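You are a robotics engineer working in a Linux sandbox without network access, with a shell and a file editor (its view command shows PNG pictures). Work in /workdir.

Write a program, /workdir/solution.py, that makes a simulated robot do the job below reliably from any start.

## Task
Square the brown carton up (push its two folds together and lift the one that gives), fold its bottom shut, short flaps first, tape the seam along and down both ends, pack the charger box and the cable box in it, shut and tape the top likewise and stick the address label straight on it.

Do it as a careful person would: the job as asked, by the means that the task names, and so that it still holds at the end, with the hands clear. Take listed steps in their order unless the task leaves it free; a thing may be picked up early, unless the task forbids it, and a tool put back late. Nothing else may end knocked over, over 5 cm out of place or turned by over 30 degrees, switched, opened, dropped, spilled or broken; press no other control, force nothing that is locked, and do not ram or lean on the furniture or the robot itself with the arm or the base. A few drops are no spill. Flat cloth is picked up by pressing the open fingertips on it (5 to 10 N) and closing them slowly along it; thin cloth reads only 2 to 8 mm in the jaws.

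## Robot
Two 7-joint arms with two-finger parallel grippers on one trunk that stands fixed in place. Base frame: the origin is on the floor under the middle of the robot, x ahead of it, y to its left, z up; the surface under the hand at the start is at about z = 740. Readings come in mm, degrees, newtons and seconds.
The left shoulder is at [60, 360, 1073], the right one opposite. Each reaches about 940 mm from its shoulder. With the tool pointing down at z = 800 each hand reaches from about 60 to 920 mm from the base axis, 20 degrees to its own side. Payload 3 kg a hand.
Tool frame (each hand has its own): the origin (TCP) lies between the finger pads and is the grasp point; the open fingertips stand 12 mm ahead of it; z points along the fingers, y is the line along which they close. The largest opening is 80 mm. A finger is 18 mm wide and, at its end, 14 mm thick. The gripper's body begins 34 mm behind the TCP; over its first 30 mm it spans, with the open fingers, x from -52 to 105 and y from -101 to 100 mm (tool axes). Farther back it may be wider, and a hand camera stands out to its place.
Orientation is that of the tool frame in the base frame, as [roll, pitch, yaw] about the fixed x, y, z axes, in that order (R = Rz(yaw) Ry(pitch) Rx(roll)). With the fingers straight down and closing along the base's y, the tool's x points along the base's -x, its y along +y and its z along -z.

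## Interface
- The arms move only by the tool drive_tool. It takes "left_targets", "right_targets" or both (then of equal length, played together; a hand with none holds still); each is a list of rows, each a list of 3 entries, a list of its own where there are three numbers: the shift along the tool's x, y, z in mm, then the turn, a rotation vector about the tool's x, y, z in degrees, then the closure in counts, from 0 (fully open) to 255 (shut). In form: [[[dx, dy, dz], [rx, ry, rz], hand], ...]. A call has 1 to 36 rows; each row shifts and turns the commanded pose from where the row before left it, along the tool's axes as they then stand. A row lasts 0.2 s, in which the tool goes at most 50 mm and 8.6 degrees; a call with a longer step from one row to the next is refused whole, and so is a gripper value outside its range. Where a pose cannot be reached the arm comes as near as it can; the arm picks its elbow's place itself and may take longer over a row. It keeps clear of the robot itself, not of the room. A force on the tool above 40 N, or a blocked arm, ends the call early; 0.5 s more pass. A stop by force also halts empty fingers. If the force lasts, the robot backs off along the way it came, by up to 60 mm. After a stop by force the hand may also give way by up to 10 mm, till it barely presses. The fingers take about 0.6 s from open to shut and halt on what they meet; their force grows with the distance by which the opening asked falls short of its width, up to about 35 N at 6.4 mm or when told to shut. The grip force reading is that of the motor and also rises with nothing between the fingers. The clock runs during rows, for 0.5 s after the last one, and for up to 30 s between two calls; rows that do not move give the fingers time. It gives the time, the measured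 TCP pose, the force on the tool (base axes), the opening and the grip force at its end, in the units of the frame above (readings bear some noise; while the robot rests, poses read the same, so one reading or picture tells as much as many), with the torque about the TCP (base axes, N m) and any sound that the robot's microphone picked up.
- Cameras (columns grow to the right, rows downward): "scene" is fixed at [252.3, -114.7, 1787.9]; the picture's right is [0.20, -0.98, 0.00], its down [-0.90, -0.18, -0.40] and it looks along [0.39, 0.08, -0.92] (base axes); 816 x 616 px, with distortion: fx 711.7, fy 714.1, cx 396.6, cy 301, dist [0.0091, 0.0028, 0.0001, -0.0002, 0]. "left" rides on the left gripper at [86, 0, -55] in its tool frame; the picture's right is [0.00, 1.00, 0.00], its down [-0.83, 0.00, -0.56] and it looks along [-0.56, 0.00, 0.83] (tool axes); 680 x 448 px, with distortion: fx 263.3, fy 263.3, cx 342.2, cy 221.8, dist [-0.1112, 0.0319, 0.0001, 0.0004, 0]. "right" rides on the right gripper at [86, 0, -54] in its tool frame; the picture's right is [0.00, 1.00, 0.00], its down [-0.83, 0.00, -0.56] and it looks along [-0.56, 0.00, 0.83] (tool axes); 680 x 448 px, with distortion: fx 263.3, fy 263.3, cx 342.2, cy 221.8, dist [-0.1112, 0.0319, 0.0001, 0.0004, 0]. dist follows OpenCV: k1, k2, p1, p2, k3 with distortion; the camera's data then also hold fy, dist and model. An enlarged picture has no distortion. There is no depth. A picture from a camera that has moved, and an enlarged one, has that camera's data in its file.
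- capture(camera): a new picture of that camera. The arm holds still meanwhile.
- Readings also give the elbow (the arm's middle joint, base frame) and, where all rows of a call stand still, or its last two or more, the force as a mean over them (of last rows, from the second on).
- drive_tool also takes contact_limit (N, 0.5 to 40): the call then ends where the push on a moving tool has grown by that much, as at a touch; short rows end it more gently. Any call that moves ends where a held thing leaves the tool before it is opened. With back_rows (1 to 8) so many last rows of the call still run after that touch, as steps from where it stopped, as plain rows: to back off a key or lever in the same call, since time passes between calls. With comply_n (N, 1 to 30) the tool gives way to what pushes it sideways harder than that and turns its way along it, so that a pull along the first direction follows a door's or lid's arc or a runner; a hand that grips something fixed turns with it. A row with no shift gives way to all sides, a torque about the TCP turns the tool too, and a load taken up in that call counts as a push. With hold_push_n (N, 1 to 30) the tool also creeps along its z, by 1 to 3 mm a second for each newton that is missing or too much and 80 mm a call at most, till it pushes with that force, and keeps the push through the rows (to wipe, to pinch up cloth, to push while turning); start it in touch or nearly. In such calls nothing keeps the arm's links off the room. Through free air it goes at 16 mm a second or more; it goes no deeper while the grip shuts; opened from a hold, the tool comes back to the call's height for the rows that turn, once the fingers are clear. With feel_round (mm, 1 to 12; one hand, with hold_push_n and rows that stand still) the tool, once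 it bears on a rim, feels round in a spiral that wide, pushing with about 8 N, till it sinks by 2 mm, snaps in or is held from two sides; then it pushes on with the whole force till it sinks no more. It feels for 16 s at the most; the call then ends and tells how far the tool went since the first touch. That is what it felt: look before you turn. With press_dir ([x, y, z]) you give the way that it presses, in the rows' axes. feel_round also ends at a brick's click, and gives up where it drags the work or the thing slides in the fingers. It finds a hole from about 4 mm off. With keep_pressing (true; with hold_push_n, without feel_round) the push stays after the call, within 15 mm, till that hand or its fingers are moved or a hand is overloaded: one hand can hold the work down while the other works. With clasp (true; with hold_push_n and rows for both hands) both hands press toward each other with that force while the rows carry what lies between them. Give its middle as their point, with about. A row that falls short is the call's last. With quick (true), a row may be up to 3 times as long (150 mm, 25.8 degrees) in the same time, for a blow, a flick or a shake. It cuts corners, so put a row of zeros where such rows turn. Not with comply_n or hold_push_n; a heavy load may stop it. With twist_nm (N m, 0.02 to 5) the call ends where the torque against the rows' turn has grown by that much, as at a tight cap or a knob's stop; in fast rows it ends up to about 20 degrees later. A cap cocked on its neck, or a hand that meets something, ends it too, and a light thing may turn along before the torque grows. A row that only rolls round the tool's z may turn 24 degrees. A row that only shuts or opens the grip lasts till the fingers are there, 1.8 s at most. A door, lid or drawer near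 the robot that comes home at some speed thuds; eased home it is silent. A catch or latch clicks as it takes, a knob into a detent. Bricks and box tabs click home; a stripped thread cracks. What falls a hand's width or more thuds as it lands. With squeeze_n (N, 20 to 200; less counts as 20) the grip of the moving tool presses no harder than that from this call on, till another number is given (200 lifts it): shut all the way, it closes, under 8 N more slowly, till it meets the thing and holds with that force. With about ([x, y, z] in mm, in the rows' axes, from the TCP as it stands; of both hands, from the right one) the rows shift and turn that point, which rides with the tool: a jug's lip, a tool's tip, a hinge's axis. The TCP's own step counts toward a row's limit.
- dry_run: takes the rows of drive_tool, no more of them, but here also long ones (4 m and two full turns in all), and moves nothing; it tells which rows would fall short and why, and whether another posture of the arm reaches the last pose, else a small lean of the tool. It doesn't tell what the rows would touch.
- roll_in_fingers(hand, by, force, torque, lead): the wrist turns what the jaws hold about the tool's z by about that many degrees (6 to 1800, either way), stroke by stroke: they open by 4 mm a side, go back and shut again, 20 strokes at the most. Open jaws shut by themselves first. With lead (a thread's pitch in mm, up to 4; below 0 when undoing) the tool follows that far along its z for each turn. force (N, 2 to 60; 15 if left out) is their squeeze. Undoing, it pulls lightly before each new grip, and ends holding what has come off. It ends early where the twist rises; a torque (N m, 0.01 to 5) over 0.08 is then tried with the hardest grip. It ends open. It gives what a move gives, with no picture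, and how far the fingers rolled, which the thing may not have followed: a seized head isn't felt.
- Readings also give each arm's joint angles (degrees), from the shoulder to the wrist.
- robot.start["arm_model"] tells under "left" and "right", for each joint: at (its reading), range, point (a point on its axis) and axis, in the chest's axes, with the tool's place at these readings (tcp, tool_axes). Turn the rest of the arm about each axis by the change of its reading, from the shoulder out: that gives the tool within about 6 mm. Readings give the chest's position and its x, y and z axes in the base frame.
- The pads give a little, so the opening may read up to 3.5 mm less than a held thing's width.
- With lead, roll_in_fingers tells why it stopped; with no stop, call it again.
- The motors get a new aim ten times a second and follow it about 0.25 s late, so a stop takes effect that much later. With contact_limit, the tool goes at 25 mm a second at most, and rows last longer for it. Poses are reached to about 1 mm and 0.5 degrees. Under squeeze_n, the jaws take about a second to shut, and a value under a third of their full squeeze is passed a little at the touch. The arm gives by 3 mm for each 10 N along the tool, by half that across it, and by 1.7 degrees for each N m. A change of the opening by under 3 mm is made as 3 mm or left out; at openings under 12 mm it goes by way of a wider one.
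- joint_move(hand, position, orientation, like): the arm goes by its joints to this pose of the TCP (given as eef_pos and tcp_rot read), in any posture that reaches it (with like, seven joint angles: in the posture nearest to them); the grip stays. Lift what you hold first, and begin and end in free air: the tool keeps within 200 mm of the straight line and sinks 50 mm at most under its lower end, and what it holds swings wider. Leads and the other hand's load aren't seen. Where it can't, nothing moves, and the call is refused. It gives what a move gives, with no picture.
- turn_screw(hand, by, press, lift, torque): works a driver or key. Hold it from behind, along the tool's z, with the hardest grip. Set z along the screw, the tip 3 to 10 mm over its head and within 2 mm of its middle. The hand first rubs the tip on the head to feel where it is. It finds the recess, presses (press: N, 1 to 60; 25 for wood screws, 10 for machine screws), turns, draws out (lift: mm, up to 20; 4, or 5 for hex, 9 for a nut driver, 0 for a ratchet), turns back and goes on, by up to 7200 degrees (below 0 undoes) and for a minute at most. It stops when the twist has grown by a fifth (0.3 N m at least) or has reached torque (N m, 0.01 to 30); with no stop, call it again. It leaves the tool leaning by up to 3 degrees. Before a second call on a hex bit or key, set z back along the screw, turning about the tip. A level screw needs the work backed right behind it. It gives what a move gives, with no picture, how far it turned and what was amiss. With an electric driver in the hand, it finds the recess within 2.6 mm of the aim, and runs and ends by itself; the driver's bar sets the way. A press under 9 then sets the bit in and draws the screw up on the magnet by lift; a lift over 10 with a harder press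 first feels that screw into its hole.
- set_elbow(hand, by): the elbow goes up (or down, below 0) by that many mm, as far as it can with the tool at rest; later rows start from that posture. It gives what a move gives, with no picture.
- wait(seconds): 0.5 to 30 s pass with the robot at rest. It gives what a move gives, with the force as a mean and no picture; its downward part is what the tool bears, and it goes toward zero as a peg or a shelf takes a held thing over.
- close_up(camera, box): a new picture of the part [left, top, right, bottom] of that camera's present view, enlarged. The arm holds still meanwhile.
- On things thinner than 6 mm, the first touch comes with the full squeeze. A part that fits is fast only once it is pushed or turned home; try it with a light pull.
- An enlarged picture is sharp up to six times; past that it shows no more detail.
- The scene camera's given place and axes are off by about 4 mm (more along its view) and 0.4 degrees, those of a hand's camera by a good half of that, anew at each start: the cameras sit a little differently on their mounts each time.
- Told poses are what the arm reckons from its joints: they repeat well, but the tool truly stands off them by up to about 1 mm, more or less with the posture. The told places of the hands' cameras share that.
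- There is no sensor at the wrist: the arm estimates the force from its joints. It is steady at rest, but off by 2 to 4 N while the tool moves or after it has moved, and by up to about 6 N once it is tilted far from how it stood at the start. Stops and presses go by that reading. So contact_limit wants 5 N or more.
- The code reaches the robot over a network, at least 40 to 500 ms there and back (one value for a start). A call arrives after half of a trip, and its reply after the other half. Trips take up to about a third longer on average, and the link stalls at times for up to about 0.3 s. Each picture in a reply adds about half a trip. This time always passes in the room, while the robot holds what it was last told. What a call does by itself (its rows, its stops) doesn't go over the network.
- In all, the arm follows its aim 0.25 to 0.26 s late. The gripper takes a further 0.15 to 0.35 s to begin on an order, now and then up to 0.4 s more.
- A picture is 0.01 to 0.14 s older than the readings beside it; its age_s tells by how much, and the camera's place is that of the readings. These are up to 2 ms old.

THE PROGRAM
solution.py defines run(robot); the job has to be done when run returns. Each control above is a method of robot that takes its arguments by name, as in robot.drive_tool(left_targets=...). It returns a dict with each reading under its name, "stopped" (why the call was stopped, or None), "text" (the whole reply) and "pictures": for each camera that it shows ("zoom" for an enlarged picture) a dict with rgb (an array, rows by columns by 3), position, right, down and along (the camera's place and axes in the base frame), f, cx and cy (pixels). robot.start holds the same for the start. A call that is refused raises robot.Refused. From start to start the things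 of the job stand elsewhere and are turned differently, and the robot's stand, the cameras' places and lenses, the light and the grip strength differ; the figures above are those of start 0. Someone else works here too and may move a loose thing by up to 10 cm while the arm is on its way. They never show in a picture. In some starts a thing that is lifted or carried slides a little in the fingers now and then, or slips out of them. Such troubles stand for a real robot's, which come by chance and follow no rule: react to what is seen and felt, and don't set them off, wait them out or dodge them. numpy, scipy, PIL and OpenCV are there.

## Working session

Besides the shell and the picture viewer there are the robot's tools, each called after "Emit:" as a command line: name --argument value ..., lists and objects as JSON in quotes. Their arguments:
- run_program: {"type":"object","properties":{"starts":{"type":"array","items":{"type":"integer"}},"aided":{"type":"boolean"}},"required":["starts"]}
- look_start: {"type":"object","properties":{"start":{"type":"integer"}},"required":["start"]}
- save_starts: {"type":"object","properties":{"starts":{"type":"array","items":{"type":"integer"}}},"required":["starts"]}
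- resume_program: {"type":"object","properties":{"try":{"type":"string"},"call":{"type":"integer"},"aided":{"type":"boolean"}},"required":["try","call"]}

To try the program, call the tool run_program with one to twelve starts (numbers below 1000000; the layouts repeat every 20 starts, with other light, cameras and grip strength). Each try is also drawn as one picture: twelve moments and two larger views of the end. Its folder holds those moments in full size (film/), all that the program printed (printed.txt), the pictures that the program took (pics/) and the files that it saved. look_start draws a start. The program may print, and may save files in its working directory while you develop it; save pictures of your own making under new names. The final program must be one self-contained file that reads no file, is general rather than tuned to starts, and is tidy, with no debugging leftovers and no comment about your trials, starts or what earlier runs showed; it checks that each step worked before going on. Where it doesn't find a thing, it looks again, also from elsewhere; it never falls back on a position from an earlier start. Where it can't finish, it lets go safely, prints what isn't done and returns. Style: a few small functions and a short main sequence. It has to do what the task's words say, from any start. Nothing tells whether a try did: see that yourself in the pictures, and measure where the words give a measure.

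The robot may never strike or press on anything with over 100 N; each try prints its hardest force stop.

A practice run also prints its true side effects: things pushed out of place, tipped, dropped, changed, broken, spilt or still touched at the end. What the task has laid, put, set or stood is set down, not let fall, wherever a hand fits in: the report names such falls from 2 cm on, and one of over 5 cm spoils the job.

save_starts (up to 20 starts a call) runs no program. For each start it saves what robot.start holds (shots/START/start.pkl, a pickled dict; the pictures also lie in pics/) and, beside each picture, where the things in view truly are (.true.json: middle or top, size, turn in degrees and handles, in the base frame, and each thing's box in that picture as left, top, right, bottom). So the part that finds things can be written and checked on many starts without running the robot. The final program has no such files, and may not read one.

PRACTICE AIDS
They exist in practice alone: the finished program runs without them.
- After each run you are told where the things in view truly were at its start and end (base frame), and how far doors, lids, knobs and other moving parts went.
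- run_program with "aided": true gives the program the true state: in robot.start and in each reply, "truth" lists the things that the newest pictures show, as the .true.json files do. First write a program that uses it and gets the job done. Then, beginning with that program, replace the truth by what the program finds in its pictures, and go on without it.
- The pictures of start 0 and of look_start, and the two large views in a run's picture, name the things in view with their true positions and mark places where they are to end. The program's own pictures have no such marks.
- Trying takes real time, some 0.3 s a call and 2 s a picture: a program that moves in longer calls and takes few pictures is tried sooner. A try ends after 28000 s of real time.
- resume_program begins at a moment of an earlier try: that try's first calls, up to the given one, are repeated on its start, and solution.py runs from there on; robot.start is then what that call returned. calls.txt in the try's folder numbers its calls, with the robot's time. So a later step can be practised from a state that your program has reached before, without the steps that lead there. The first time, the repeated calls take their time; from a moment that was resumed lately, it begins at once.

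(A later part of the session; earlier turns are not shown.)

View /workdir/pics/m.png

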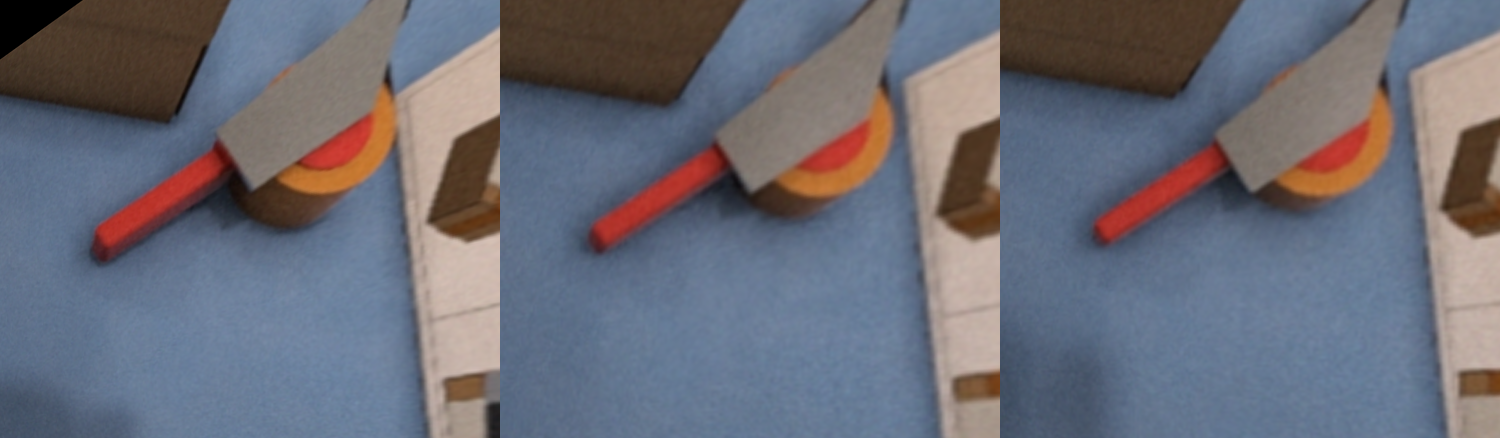

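```bash
cd /workdir/dev; wc -l p/*.py; cat p/1_base.py
```

```text
  245 p/1_base.py
  246 p/2_see.py
   58 p/2_truth.py
  494 p/3_steps.py
   47 p/4_main.py
   69 p/5_dev.py
    0 p/6_peek.py
   69 p/7_all.py
   50 p/x1.py
   50 p/x1_keep.py
   20 p/x2.py
 1348 total
"""Squares up, tapes, packs, shuts and labels the brown carton.

Lengths are in mm, angles in degrees, forces in N, all in the base frame.
A pose is a pair (position of the TCP, rotation matrix of the tool).
"""
import itertools
from contextlib import suppress

import cv2
import numpy as np
from scipy.optimize import minimize
from scipy.spatial.transform import Rotation

X, Y, Z = np.eye(3)
HANDS = {'left': 1, 'right': -1}
TABLE = 740.0
DOWN = np.diag([-1.0, 1.0, -1.0])
HOME = {'left': np.array([430.0, 330.0, 1120.0]), 'right': np.array([430.0, -380.0, 1120.0])}
EASY_POSTURE = [0, -30, 0, 145, 0, 65, 0]

# The carton: half its inner length and width, its card, its flaps, and how far the
# hinges of the long and the short flaps lie from the middle of the walls.
HALF_LENGTH, HALF_WIDTH, CARD, FLAP = 100.0, 70.0, 3.0, 71.0
LONG_HINGE, SHORT_HINGE = 50.5, 47.0
BOTTOM_UP, TOP_UP = LONG_HINGE + FLAP - 0.7, LONG_HINGE + CARD  # height of the walls' middle
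BOXES = {'charger': (85.0, 52.0, 36.0), 'cable': (100.0, 48.0, 26.0)}
GUN_GRIP, GUN_NOSE = (-44.0, -16.0, 27.0), (147.0, -61.0, 0.0)  # in the frame of the lying gun
CAMERA = np.array([86.0, 0.0, -55.0])  # in the tool frame
ROLLER, ROLLER_RADIUS = np.array([-186.0, -35.5, 0.0]), 11.0  # in the tool frame
LABEL_LENGTH, LABEL_WIDTH, LABEL_TAB, FEEDER_HEIGHT = 114.0, 76.0, 37.0, 75.0


class Hitch(Exception):
    """A step did not go as it should."""


# ---------------------------------------------------------------- geometry

def sin(angle):
    return np.sin(np.radians(angle))


def cos(angle):
    return np.cos(np.radians(angle))


def wrap(angle, period=360):
    return (angle + period / 2) % period - period / 2


def heading(angle):
    return np.array([cos(angle), sin(angle), 0.0])


def spin(axis, angle):
    return Rotation.from_rotvec(np.asarray(axis) * angle, degrees=True).as_matrix()


def turn_between(start, end):
    return Rotation.from_matrix(start.T @ end).as_rotvec(degrees=True)


def tool_pose(point, fingers, camera, at=(0, 0, 0)):
    """The pose with the tool's z and x along the given ways and its point `at` on `point`."""
    side = np.cross(fingers, camera)
    side /= np.linalg.norm(side)
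    axes = np.column_stack([np.cross(side, fingers), side, fingers])
    return point - axes @ at, axes


def shifted(pose, by):
    return pose[0] + by, pose[1]


def reach(hand, point):
    """How far a point lies from a shoulder, seen from above."""
    return np.hypot(point[0] - 60, point[1] - 360 * HANDS[hand])


def lean_and_roll(hand, axes):
    """Splits a tool's turn from DOWN into a lean and a roll (camera inward is positive)."""
    across = np.cross(-Z, axes[:, 2])
    size = np.linalg.norm(across)
    lean = across / max(size, 1e-9) * np.degrees(np.arctan2(size, -axes[2, 2]))
    camera = spin(lean, -1) @ axes[:, 0]
    return lean, np.degrees(np.arctan2(-HANDS[hand] * camera[1], -camera[0]))


class Place:
    """Where a thing stands on the table: u is its long way, v points to the left of that."""

    def __init__(self, x, y, yaw, *shape):
        self.x, self.y, self.yaw, self.shape = x, y, yaw, shape
        self.u, self.v = heading(yaw), heading(yaw + 90)

    def at(self, along=0.0, across=0.0, up=0.0):
        return np.array([self.x, self.y, TABLE + up]) + along * self.u + across * self.v

    def distance(self, other):
        return np.hypot(self.x - other.x, self.y - other.y)

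    def shaped(self, *shape):
        return Place(self.x, self.y, self.yaw, *shape)

    def facing(self, yaw):
        """The same place of a thing with like ends, with u the way that is nearer to yaw."""
        return Place(self.x, self.y, yaw + wrap(self.yaw - yaw, 180), *self.shape)


# Where the work is done: in easy reach of both arms, in front of the things at the back.
FLAT_STATION = Place(468, -110, -103)
FLAP_STATION = Place(505, -40, 80)
TAPE_STATION = Place(522, -30, -8)
LABEL_STATION = Place(490, -130, 0)
GUN_STATION = Place(545, -410, 0)
PARKING = (Place(420, 262, 180), Place(545, 262, 180))
HOLD = -55.0  # where along the seam the left hand holds the flaps down
ASIDE = 25.0  # how far to the side of the seam the label's middle goes


# ---------------------------------------------------------------- arms

class Arms:
    """Drives both hands along poses and keeps the last readings."""

    def __init__(self, robot):
        self.robot, self.reply, self.heard = robot, robot.start, ''
        self.aim = {hand: self.pose(hand) for hand in HANDS}
        self.gap = {hand: 80.0 for hand in HANDS}
        self.camera_offset = {hand: np.zeros(3) for hand in HANDS}
        self.put_back = {}  # for each hand: how to set down what it took last

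    def pose(self, hand):
        axes = Rotation.from_euler('xyz', self.reply[hand + '_tcp_rot'], degrees=True)
        return np.array(self.reply[hand + '_eef_pos']), axes.as_matrix()

    def opening(self, hand):
        return self.reply[hand + '_opening']

    def lift(self, hand):
        """The upward force on a hand."""
        return self.reply[hand + '_force'][2]

    def holds(self, hand):
        return self.gap[hand] == 0 and self.opening(hand) > 12

    def move(self, step=45.0, turn=8.0, rest=0, gap=None, touch=None, **paths):
        """Goes through a pose or a list of poses for each hand named, the hands in step."""
        paths = {hand: [self.aim[hand]] + (path if isinstance(path, list) else [path])
                 for hand, path in paths.items()}
        rows = {hand: [] for hand in paths}
        for leg in range(1, max(map(len, paths.values()))):
            ends = {hand: (path + path[-1:] * leg)[leg - 1:leg + 1] for hand, path in paths.items()}
            count = int(np.ceil(max(max(np.linalg.norm(b[0] - a[0]) / step,
                                        np.linalg.norm(turn_between(a[1], b[1])) / turn, 0.5)
                                    for a, b in ends.values())))
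            for hand, (a, b) in ends.items():
                rows[hand] += [(a[0] + (b[0] - a[0]) * part, a[1] @ spin(turn_between(a[1], b[1]), part))
                               for part in np.arange(1, count + 1) / count]
        for hand in rows:
            rows[hand] += rows[hand][-1:] * rest
            self.gap[hand] = self.gap[hand] if gap is None else gap
        for first in range(0, len(rows[hand]), 36):
            if self.drive({hand: poses[first:first + 36] for hand, poses in rows.items()}, touch):
                return True
        return False

    def drive(self, rows, touch):
        """One call of drive_tool. Tells whether it ended at the touch asked for."""
        order = {} if touch is None else {'contact_limit': touch}
        for hand, poses in rows.items():
            closure = int(round(255 * (1 - self.gap[hand] / 80)))
            order[hand + '_targets'] = [
                [(a[1].T @ (b[0] - a[0])).tolist(), turn_between(a[1], b[1]).tolist(), closure]
                for a, b in zip([self.aim[hand]] + poses, poses)]
        self.reply = self.robot.drive_tool(**order)
        self.aim.update({hand: poses[-1] for hand, poses in rows.items()})
        lines = self.reply['text'].split('\n')
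        self.heard += ' '.join(line for line in lines if line.startswith('heard'))
        if self.reply['stopped']:
            self.aim = {hand: self.pose(hand) for hand in HANDS}
            if touch is None or 'contact' not in self.reply['stopped']:
                raise Hitch(self.reply['stopped'])
            return True
        for hand in rows:
            if any(line.startswith(hand) and 'short by' in line for line in lines):
                wanted, self.aim[hand] = self.aim[hand], self.pose(hand)
                if (np.linalg.norm(wanted[0] - self.aim[hand][0]) > 12
                        or np.linalg.norm(turn_between(wanted[1], self.aim[hand][1])) > 10):
                    raise Hitch(f'the {hand} hand cannot reach')
        return False

    def fly(self, gap=None, step=45.0, **goals):
        """Goes through free air, each wrist rolling the way round that its joint allows."""
        ends, count = {}, 1
        for hand, (point, axes) in goals.items():
            lean, roll = lean_and_roll(hand, self.aim[hand][1])
            joint = self.reply[hand + '_joint angles'][6]
            start = np.r_[self.aim[hand][0], lean, joint + wrap(roll - joint)]
            lean, roll = lean_and_roll(hand, axes)
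            way = np.r_[point, lean, wrap(roll + 55) - 55] - start
            ends[hand] = start, way
            count = max(count, np.linalg.norm(way[:3]) / step, np.linalg.norm(way[3:]) / 7.9)
        parts = np.linspace(0, 1, int(np.ceil(count)) + 1)[1:, None]
        self.move(gap=gap, **{
            hand: [(s[:3], spin(s[3:6], 1) @ spin(Z, HANDS[hand] * s[6]) @ DOWN) for s in start + parts * way]
            for hand, (start, way) in ends.items()})

    def both(self, pairs, **how):
        """Moves through a list of (left pose, right pose)."""
        return self.move(left=[pair[0] for pair in pairs], right=[pair[1] for pair in pairs], **how)

    def jaws(self, hand, gap):
        self.move(gap=gap, rest=4, **{hand: self.aim[hand]})

    def lower(self, hand, pose, slowly=45.0):
        """Comes down on a pose, the last part by feel. Tells how far above it the hand met something."""
        self.move(step=30, rest=1, **{hand: shifted(pose, slowly * Z)})
        self.move(touch=10, step=5, **{hand: pose})
        return self.aim[hand][0][2] - pose[0][2]

    def home(self, *hands):
        """Draws the hands back, and unwinds an arm whose joints have crept far from their middles."""
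        self.fly(**{hand: (HOME[hand], DOWN) for hand in hands or HANDS})
        for hand in hands or HANDS:
            if np.abs(np.subtract(self.reply[hand + '_joint angles'], EASY_POSTURE)).max() > 50:
                self.reply = self.robot.joint_move(hand=hand, position=HOME[hand].tolist(),
                                                   orientation=[180, 0, 180], like=EASY_POSTURE)
                self.aim[hand] = HOME[hand], DOWN

    def withdraw(self):
        """Backs the hands off whatever they touch, sets down what they hold and draws them back."""
        for hand in ('right', 'left'):
            point, axes = self.aim[hand]
            point = point - 25 * axes[:, 2] + 10 * Z
            with suppress(Hitch):
                if self.opening(hand) < 12:
                    self.jaws(hand, 20)
                self.move(step=20, **{hand: [(point, axes), (np.maximum(point, [0, -np.inf, 1050]), axes)]})
            with suppress(Hitch):
                if self.holds(hand):
                    self.put_back[hand]()
            with suppress(Hitch):
                if not self.holds(hand):
                    self.home(hand)
```

```bash
cd /workdir/dev; cat p/2_see.py
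```

```text
# ---------------------------------------------------------------- seeing

FINGER_ROW = 282  # below this row a hand's camera sees its own fingers
# For each kind of thing: its colour, the height to aim at, the distance and slant to look from.
KINDS = {'flat': ('card', 8, 470, 19), 'tube': ('card', 90, 470, 36), 'open': ('card', 50, 440, 19),
         'shut': ('card', 40, 400, 19), 'gun': ('red', 40, 340, 19), 'label': ('white', 75, 240, 19),
         'charger': ('blue', 25, 280, 19), 'cable': ('orange', 20, 280, 19)}


def block(along, across, up):
    return np.array(list(itertools.product(along, across, up)), float)


def outline(kind, shape, middle):
    """The convex parts of a thing, each as its corners (along, across, up)."""
    length, width, span = HALF_LENGTH + CARD, HALF_WIDTH + CARD, LONG_HINGE + FLAP
    if kind == 'flat':
        return [block((-170, 170), (-span + 1, span - 1), (0, 8))]
    if kind == 'tube':
        base = block((-length, length), (-span + 1, span - 1), [0])
        return [np.r_[base, base + [2 * HALF_WIDTH * cos(shape[0]), 0, 2 * width * sin(shape[0])]]]
    if kind == 'shut':
        return [block((-length, length), (-width, width), (0, middle + TOP_UP))]
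    if kind == 'open':
        parts = [block((-length, length), (-width, width), (0, middle + SHORT_HINGE))]
        for angle, out, half, side, up in ((shape[0], Y, HALF_WIDTH, X * (HALF_LENGTH - CARD), LONG_HINGE),
                                           (shape[1], X, HALF_LENGTH, Y * (HALF_WIDTH - CARD), SHORT_HINGE)):
            parts += [np.array([on_flap(way * half + (middle + up) * Z + end * side, way, angle, radius, off)
                                for end, radius, off in block((-1, 1), (0, FLAP), (0, CARD))])
                      for way in (out, -out)]
        return parts
    if kind == 'gun':
        ring = np.array([heading(angle) for angle in range(0, 360, 15)])
        handle = ring[:, [2, 0, 1]] * [0, 12, 19] + [0, -16, 29]
        return [np.r_[handle - 152 * X, handle - 26 * X], 35.5 * ring + [36, 8.5, 53]]
    if kind == 'label':
        return [block((-LABEL_LENGTH / 2, LABEL_LENGTH / 2), (-LABEL_WIDTH / 2, LABEL_WIDTH / 2),
                      [middle + FEEDER_HEIGHT])]
    length, width, height = BOXES[kind]
    return [block((-length / 2, length / 2), (-width / 2, width / 2), (middle, middle + height))]


class View:
    """A picture from a hand's camera, freed of distortion, with its colours told from the table's."""

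    def __init__(self, picture, offset=0.0):
        self.lens = np.array([[picture['f'], 0, picture['cx']], [0, picture['fy'], picture['cy']], [0, 0, 1]])
        self.eye = picture['position'] + offset
        self.axes = np.column_stack([picture['right'], picture['down'], picture['along']])
        rgb = cv2.undistort(picture['rgb'], self.lens, picture['dist'])[:FINGER_ROW]
        r, g, b = cv2.split(np.log(cv2.GaussianBlur(rgb.astype(np.float32), (0, 0), 0.7) + 4))
        table = b - r >= min(0.2, np.percentile(b - r, 90))
        red, blue, light = (tone - np.median(tone[table]) for tone in (r - g, b - g, g))
        self.light, self.red = light, red
        self.masks = {'card': (blue < -0.42) & (red < 0.76),
                      'red': (red > 0.62) & (red + 0.8 * blue > 0.42),
                      'orange': (red > 0.6) & (red + 0.8 * blue < 0.42),
                      'blue': blue - red > 0.3,
                      'white': (light > 0.3) & (blue < -0.08) & (blue > -0.4)}

    def pixels(self, points):
        seen = (points - self.eye) @ self.axes @ self.lens.T
        return seen[..., :2] / np.maximum(seen[..., 2:], 1)

    def point(self, pixel, up):
        ray = self.axes @ np.linalg.solve(self.lens, [*pixel, 1])
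        return self.eye + ray * (TABLE + up - self.eye[2]) / ray[2]

    def draw(self, place, parts):
        canvas = np.zeros(self.light.shape, np.uint8)
        for part in parts:
            corners = self.pixels(place.at() + part @ np.array([place.u, place.v, Z]))
            hull = cv2.convexHull(np.round(16 * corners).astype(np.int32))
            cv2.fillConvexPoly(canvas, hull, 255, cv2.LINE_AA, 4)
        return canvas

    def sample(self, image, points):
        spots = self.pixels(points).astype(np.float32)
        return cv2.remap(image, spots, None, cv2.INTER_LINEAR, borderMode=cv2.BORDER_REPLICATE)

    def blobs(self, colour):
        """The largest patches of a colour, their holes filled."""
        mask = self.masks[colour].astype(np.uint8)
        solid = cv2.morphologyEx(mask, cv2.MORPH_OPEN, np.ones((3, 3)))
        if colour in ('blue', 'orange'):
            solid = mask & cv2.dilate(solid, np.ones((11, 11)))
        if colour == 'card':
            solid = cv2.dilate(solid, cv2.getStructuringElement(cv2.MORPH_CROSS, (3, 3)))
        mask = cv2.morphologyEx(solid, cv2.MORPH_CLOSE, np.ones((5, 5)))
        contours = cv2.findContours(mask, cv2.RETR_EXTERNAL, cv2.CHAIN_APPROX_SIMPLE)[0]
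        contours = sorted((c for c in contours if cv2.contourArea(c) > 150), key=cv2.contourArea, reverse=True)[:6]
        if colour in ('blue', 'orange', 'white'):
            contours = [cv2.convexHull(contour) for contour in contours]
        groups = [contours[:2]] if colour == 'red' and contours else [[contour] for contour in contours]
        return [cv2.drawContours(np.zeros_like(mask), group, -1, 255, cv2.FILLED) for group in groups]

    def match(self, kind, place, middle=0.0):
        """How well, from 0 to 1, the thing's outline at this place covers a patch of its colour."""
        drawn = self.draw(place, outline(kind, place.shape, middle)) > 127
        return max(((drawn & (blob > 0)).sum() / (drawn | (blob > 0)).sum() for blob in self.blobs(KINDS[kind][0])),
                   default=0)

    def has_inside(self, name, carton, floor):
        """Whether a good part of a box shows within the walls of the open carton."""
        length, width, height = BOXES[name]
        inside, lid = (self.draw(carton, [block((-a, a), (-b, b), [floor + height])]) > 127
                       for a, b in ((HALF_LENGTH, HALF_WIDTH), (width / 2, length / 2)))
        return any((inside & (blob > 0)).sum() > 0.6 * lid.sum() for blob in self.blobs(KINDS[name][0]))

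    def find(self, kind, guess=Place(0, 0, 0), middle=0.0):
        """The place where the thing's outline best covers a patch of its colour, or None."""
        colour, up = KINDS[kind][:2]

        def drawn(numbers):
            return self.draw(Place(*numbers), outline(kind, numbers[3:], middle))

        def misfit(numbers, blob):
            difference = cv2.blur(cv2.subtract(drawn(numbers), blob, dtype=cv2.CV_32F), (7, 7))
            return cv2.norm(difference, cv2.NORM_L2SQR) / cv2.norm(blob, cv2.NORM_L2SQR)

        def centre(image):
            sums = cv2.moments(image)
            return self.point(np.array([sums['m10'], sums['m01']]) / max(sums['m00'], 1), up + middle)[:2]

        def refined(numbers, blob):
            for size in (20, 6, 2):
                simplex = numbers + size * np.eye(len(numbers) + 1, len(numbers))
                numbers = minimize(misfit, numbers, (blob,), 'Nelder-Mead', options={
                    'initial_simplex': simplex, 'xatol': size / 20, 'fatol': 1, 'maxfev': 200}).x
            return misfit(numbers, blob), tuple(numbers)

        fits = []
        for blob in self.blobs(colour):
            spot = centre(blob)
            starts = [np.r_[2 * spot - centre(drawn([*spot, yaw, *guess.shape])), yaw, guess.shape]
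                      for yaw in guess.yaw + np.arange(0, 360, 15)]
            costs = [misfit(start, blob) for start in starts]
            fits += [refined(starts[i], blob) for i in {0, np.argmin(costs)} if costs[i] < 0.8]
        least, numbers = min(fits, default=(1, ()))
        if least > 0.1:
            return None
        return self.by_slits(Place(*numbers)) if kind == 'flat' else Place(*numbers)

    def by_slits(self, flat):
        """Turns the flat carton's u to the fold that gives: the dark slits between the flaps lie off the other way."""
        def light(slit):
            points = block(np.arange(-8, 9) + slit, np.r_[-112:-58:3, 60:114:3], [8]) @ [flat.u, flat.v, Z]
            return self.sample(self.light, (flat.at() + points).reshape(17, -1, 3)).mean(axis=1)

        return Place(flat.x, flat.y, flat.yaw + (0 if np.ptp(light(-30)) > np.ptp(light(30)) else 180))


def view_pose(hand, point, distance, slant=19, side=0):
    """A pose from which the hand's camera sees the point: from the robot, or turned to its own side."""
    lean = max(slant - 19, np.interp(reach(hand, point), [620, 820], [0, 18]))
    ahead = heading(-HANDS[hand] * side)
    eye = point + distance * (Z * cos(lean + 19) - ahead * sin(lean + 19))
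    return tool_pose(eye, ahead * sin(lean) - Z * cos(lean), -ahead, CAMERA)


def snap(arms, hand):
    picture = arms.robot.capture(camera=hand)['pictures'][hand]
    return View(picture, arms.pose(hand)[1] @ arms.camera_offset[hand])


def look(arms, hand, kind, guess, middle=0.0, farther=0.0, side=0):
    _, up, distance, slant = KINDS[kind]
    arms.fly(**{hand: view_pose(hand, guess.at(up=up + middle), distance + farther, slant, side)})
    return snap(arms, hand).find(kind, guess, middle)


def locate(arms, hand, kind, guess, middle=0.0):
    """Finds a thing from close above; if it is not where it was, looks from farther off and from elsewhere."""
    farther = max(540 - KINDS[kind][2], 100)
    wider = [(guess, farther, 0), (guess, farther, 70)]
    wider += [(Place(620, y * HANDS[hand], guess.yaw, *guess.shape), farther, 0) for y in (350, 0)]
    for _ in range(4):
        found = look(arms, hand, kind, guess, middle)
        close = found and found.distance(guess) < 45
        while wider and not found:
            spot, farther, side = wider.pop(0)
            found = look(arms, hand, kind, spot, middle, farther, side)
        if not found:
            break
        guess = found if kind in ('flat', 'gun') else found.facing(guess.yaw)
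        if close:
            return guess
    raise Hitch(f'nothing of the kind "{kind}" is to be seen')


def confirm(arms, hand, kind, place, middle=0.0):
    """Makes sure, with the hand already over it, that a thing has not been moved meanwhile."""
    if snap(arms, hand).match(kind, place, middle) < 0.6:
        raise Hitch(f'the "{kind}" thing is no longer where it was')


def survey(arms, seen):
    """Finds all five things roughly, with both hands' cameras."""
    found = {}
    for x, left, right in ((640, 110, -400), (740, 220, -300), (520, 30, -480)):
        arms.fly(left=view_pose('left', np.array([x, left, TABLE]), 540),
                 right=view_pose('right', np.array([x, right, TABLE]), 540))
        views = {hand: snap(arms, hand) for hand in HANDS}
        for kind in ('flat', 'gun', 'label', 'charger', 'cable'):
            for hand in ('right', 'left') if kind in ('flat', 'gun') else HANDS:
                found[kind] = found.get(kind) or views[hand].find(kind)
        if all(found.values()):
            seen.update(found, carton=found['flat'], label=found['label'].facing(0))
            return arms.home('right')
    raise Hitch('not found: ' + ', '.join(kind for kind in found if not found[kind]))


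def calibrate(arms, hand, flat):
    """Learns how the camera sits on its mount: its error turns with the hand, the carton stays."""
    places, turns = [], []
    for side in (100, 0):
        places.append(look(arms, hand, 'flat', flat, side=side))
        turns.append(arms.pose(hand)[1][:2, :2])
    if all(places):
        offset = np.linalg.solve(turns[0] - turns[1], (places[1].at() - places[0].at())[:2])
        if np.linalg.norm(offset) < 10:
            arms.camera_offset[hand][:2] += offset


def handle_angle(arms):
    """How far the held gun's handle has swung up toward the camera, judged by how wide it looks."""
    picture = arms.robot.capture(camera='right')['pictures']['right']
    band = picture['rgb'][70:90].astype(float)
    width = max((band[..., 0] > 1.5 * band[..., 1:].max(axis=2)).sum(axis=1).mean(), 1)
    return np.degrees(np.arctan(0.64 - 0.29 * picture['f'] / width))


def tape_gaps(arms, carton, middle):
    """Looks from both ends, and counts the spots on the seam and the end walls that show no tape."""
    top, end, gaps = middle + TOP_UP, HALF_LENGTH + CARD, 0
    for way in (-1, 1):
        eye = carton.at(way * (end + 115), 0, top + 170)
        arms.fly(left=tool_pose(eye, -Z, way * X, CAMERA))
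        view = snap(arms, 'left')
        spots = [(along, top) for along in range(5, 96, 15)] + [(end, top - down) for down in (16, 24, 32)]
        left, strip, right = view.sample(view.red, np.array(
            [[carton.at(way * along, across, up) for along, up in spots] for across in (48, 0, -48)]))
        gaps += np.sum(strip - (left + right) / 2 < 0.09)
    return gaps
```

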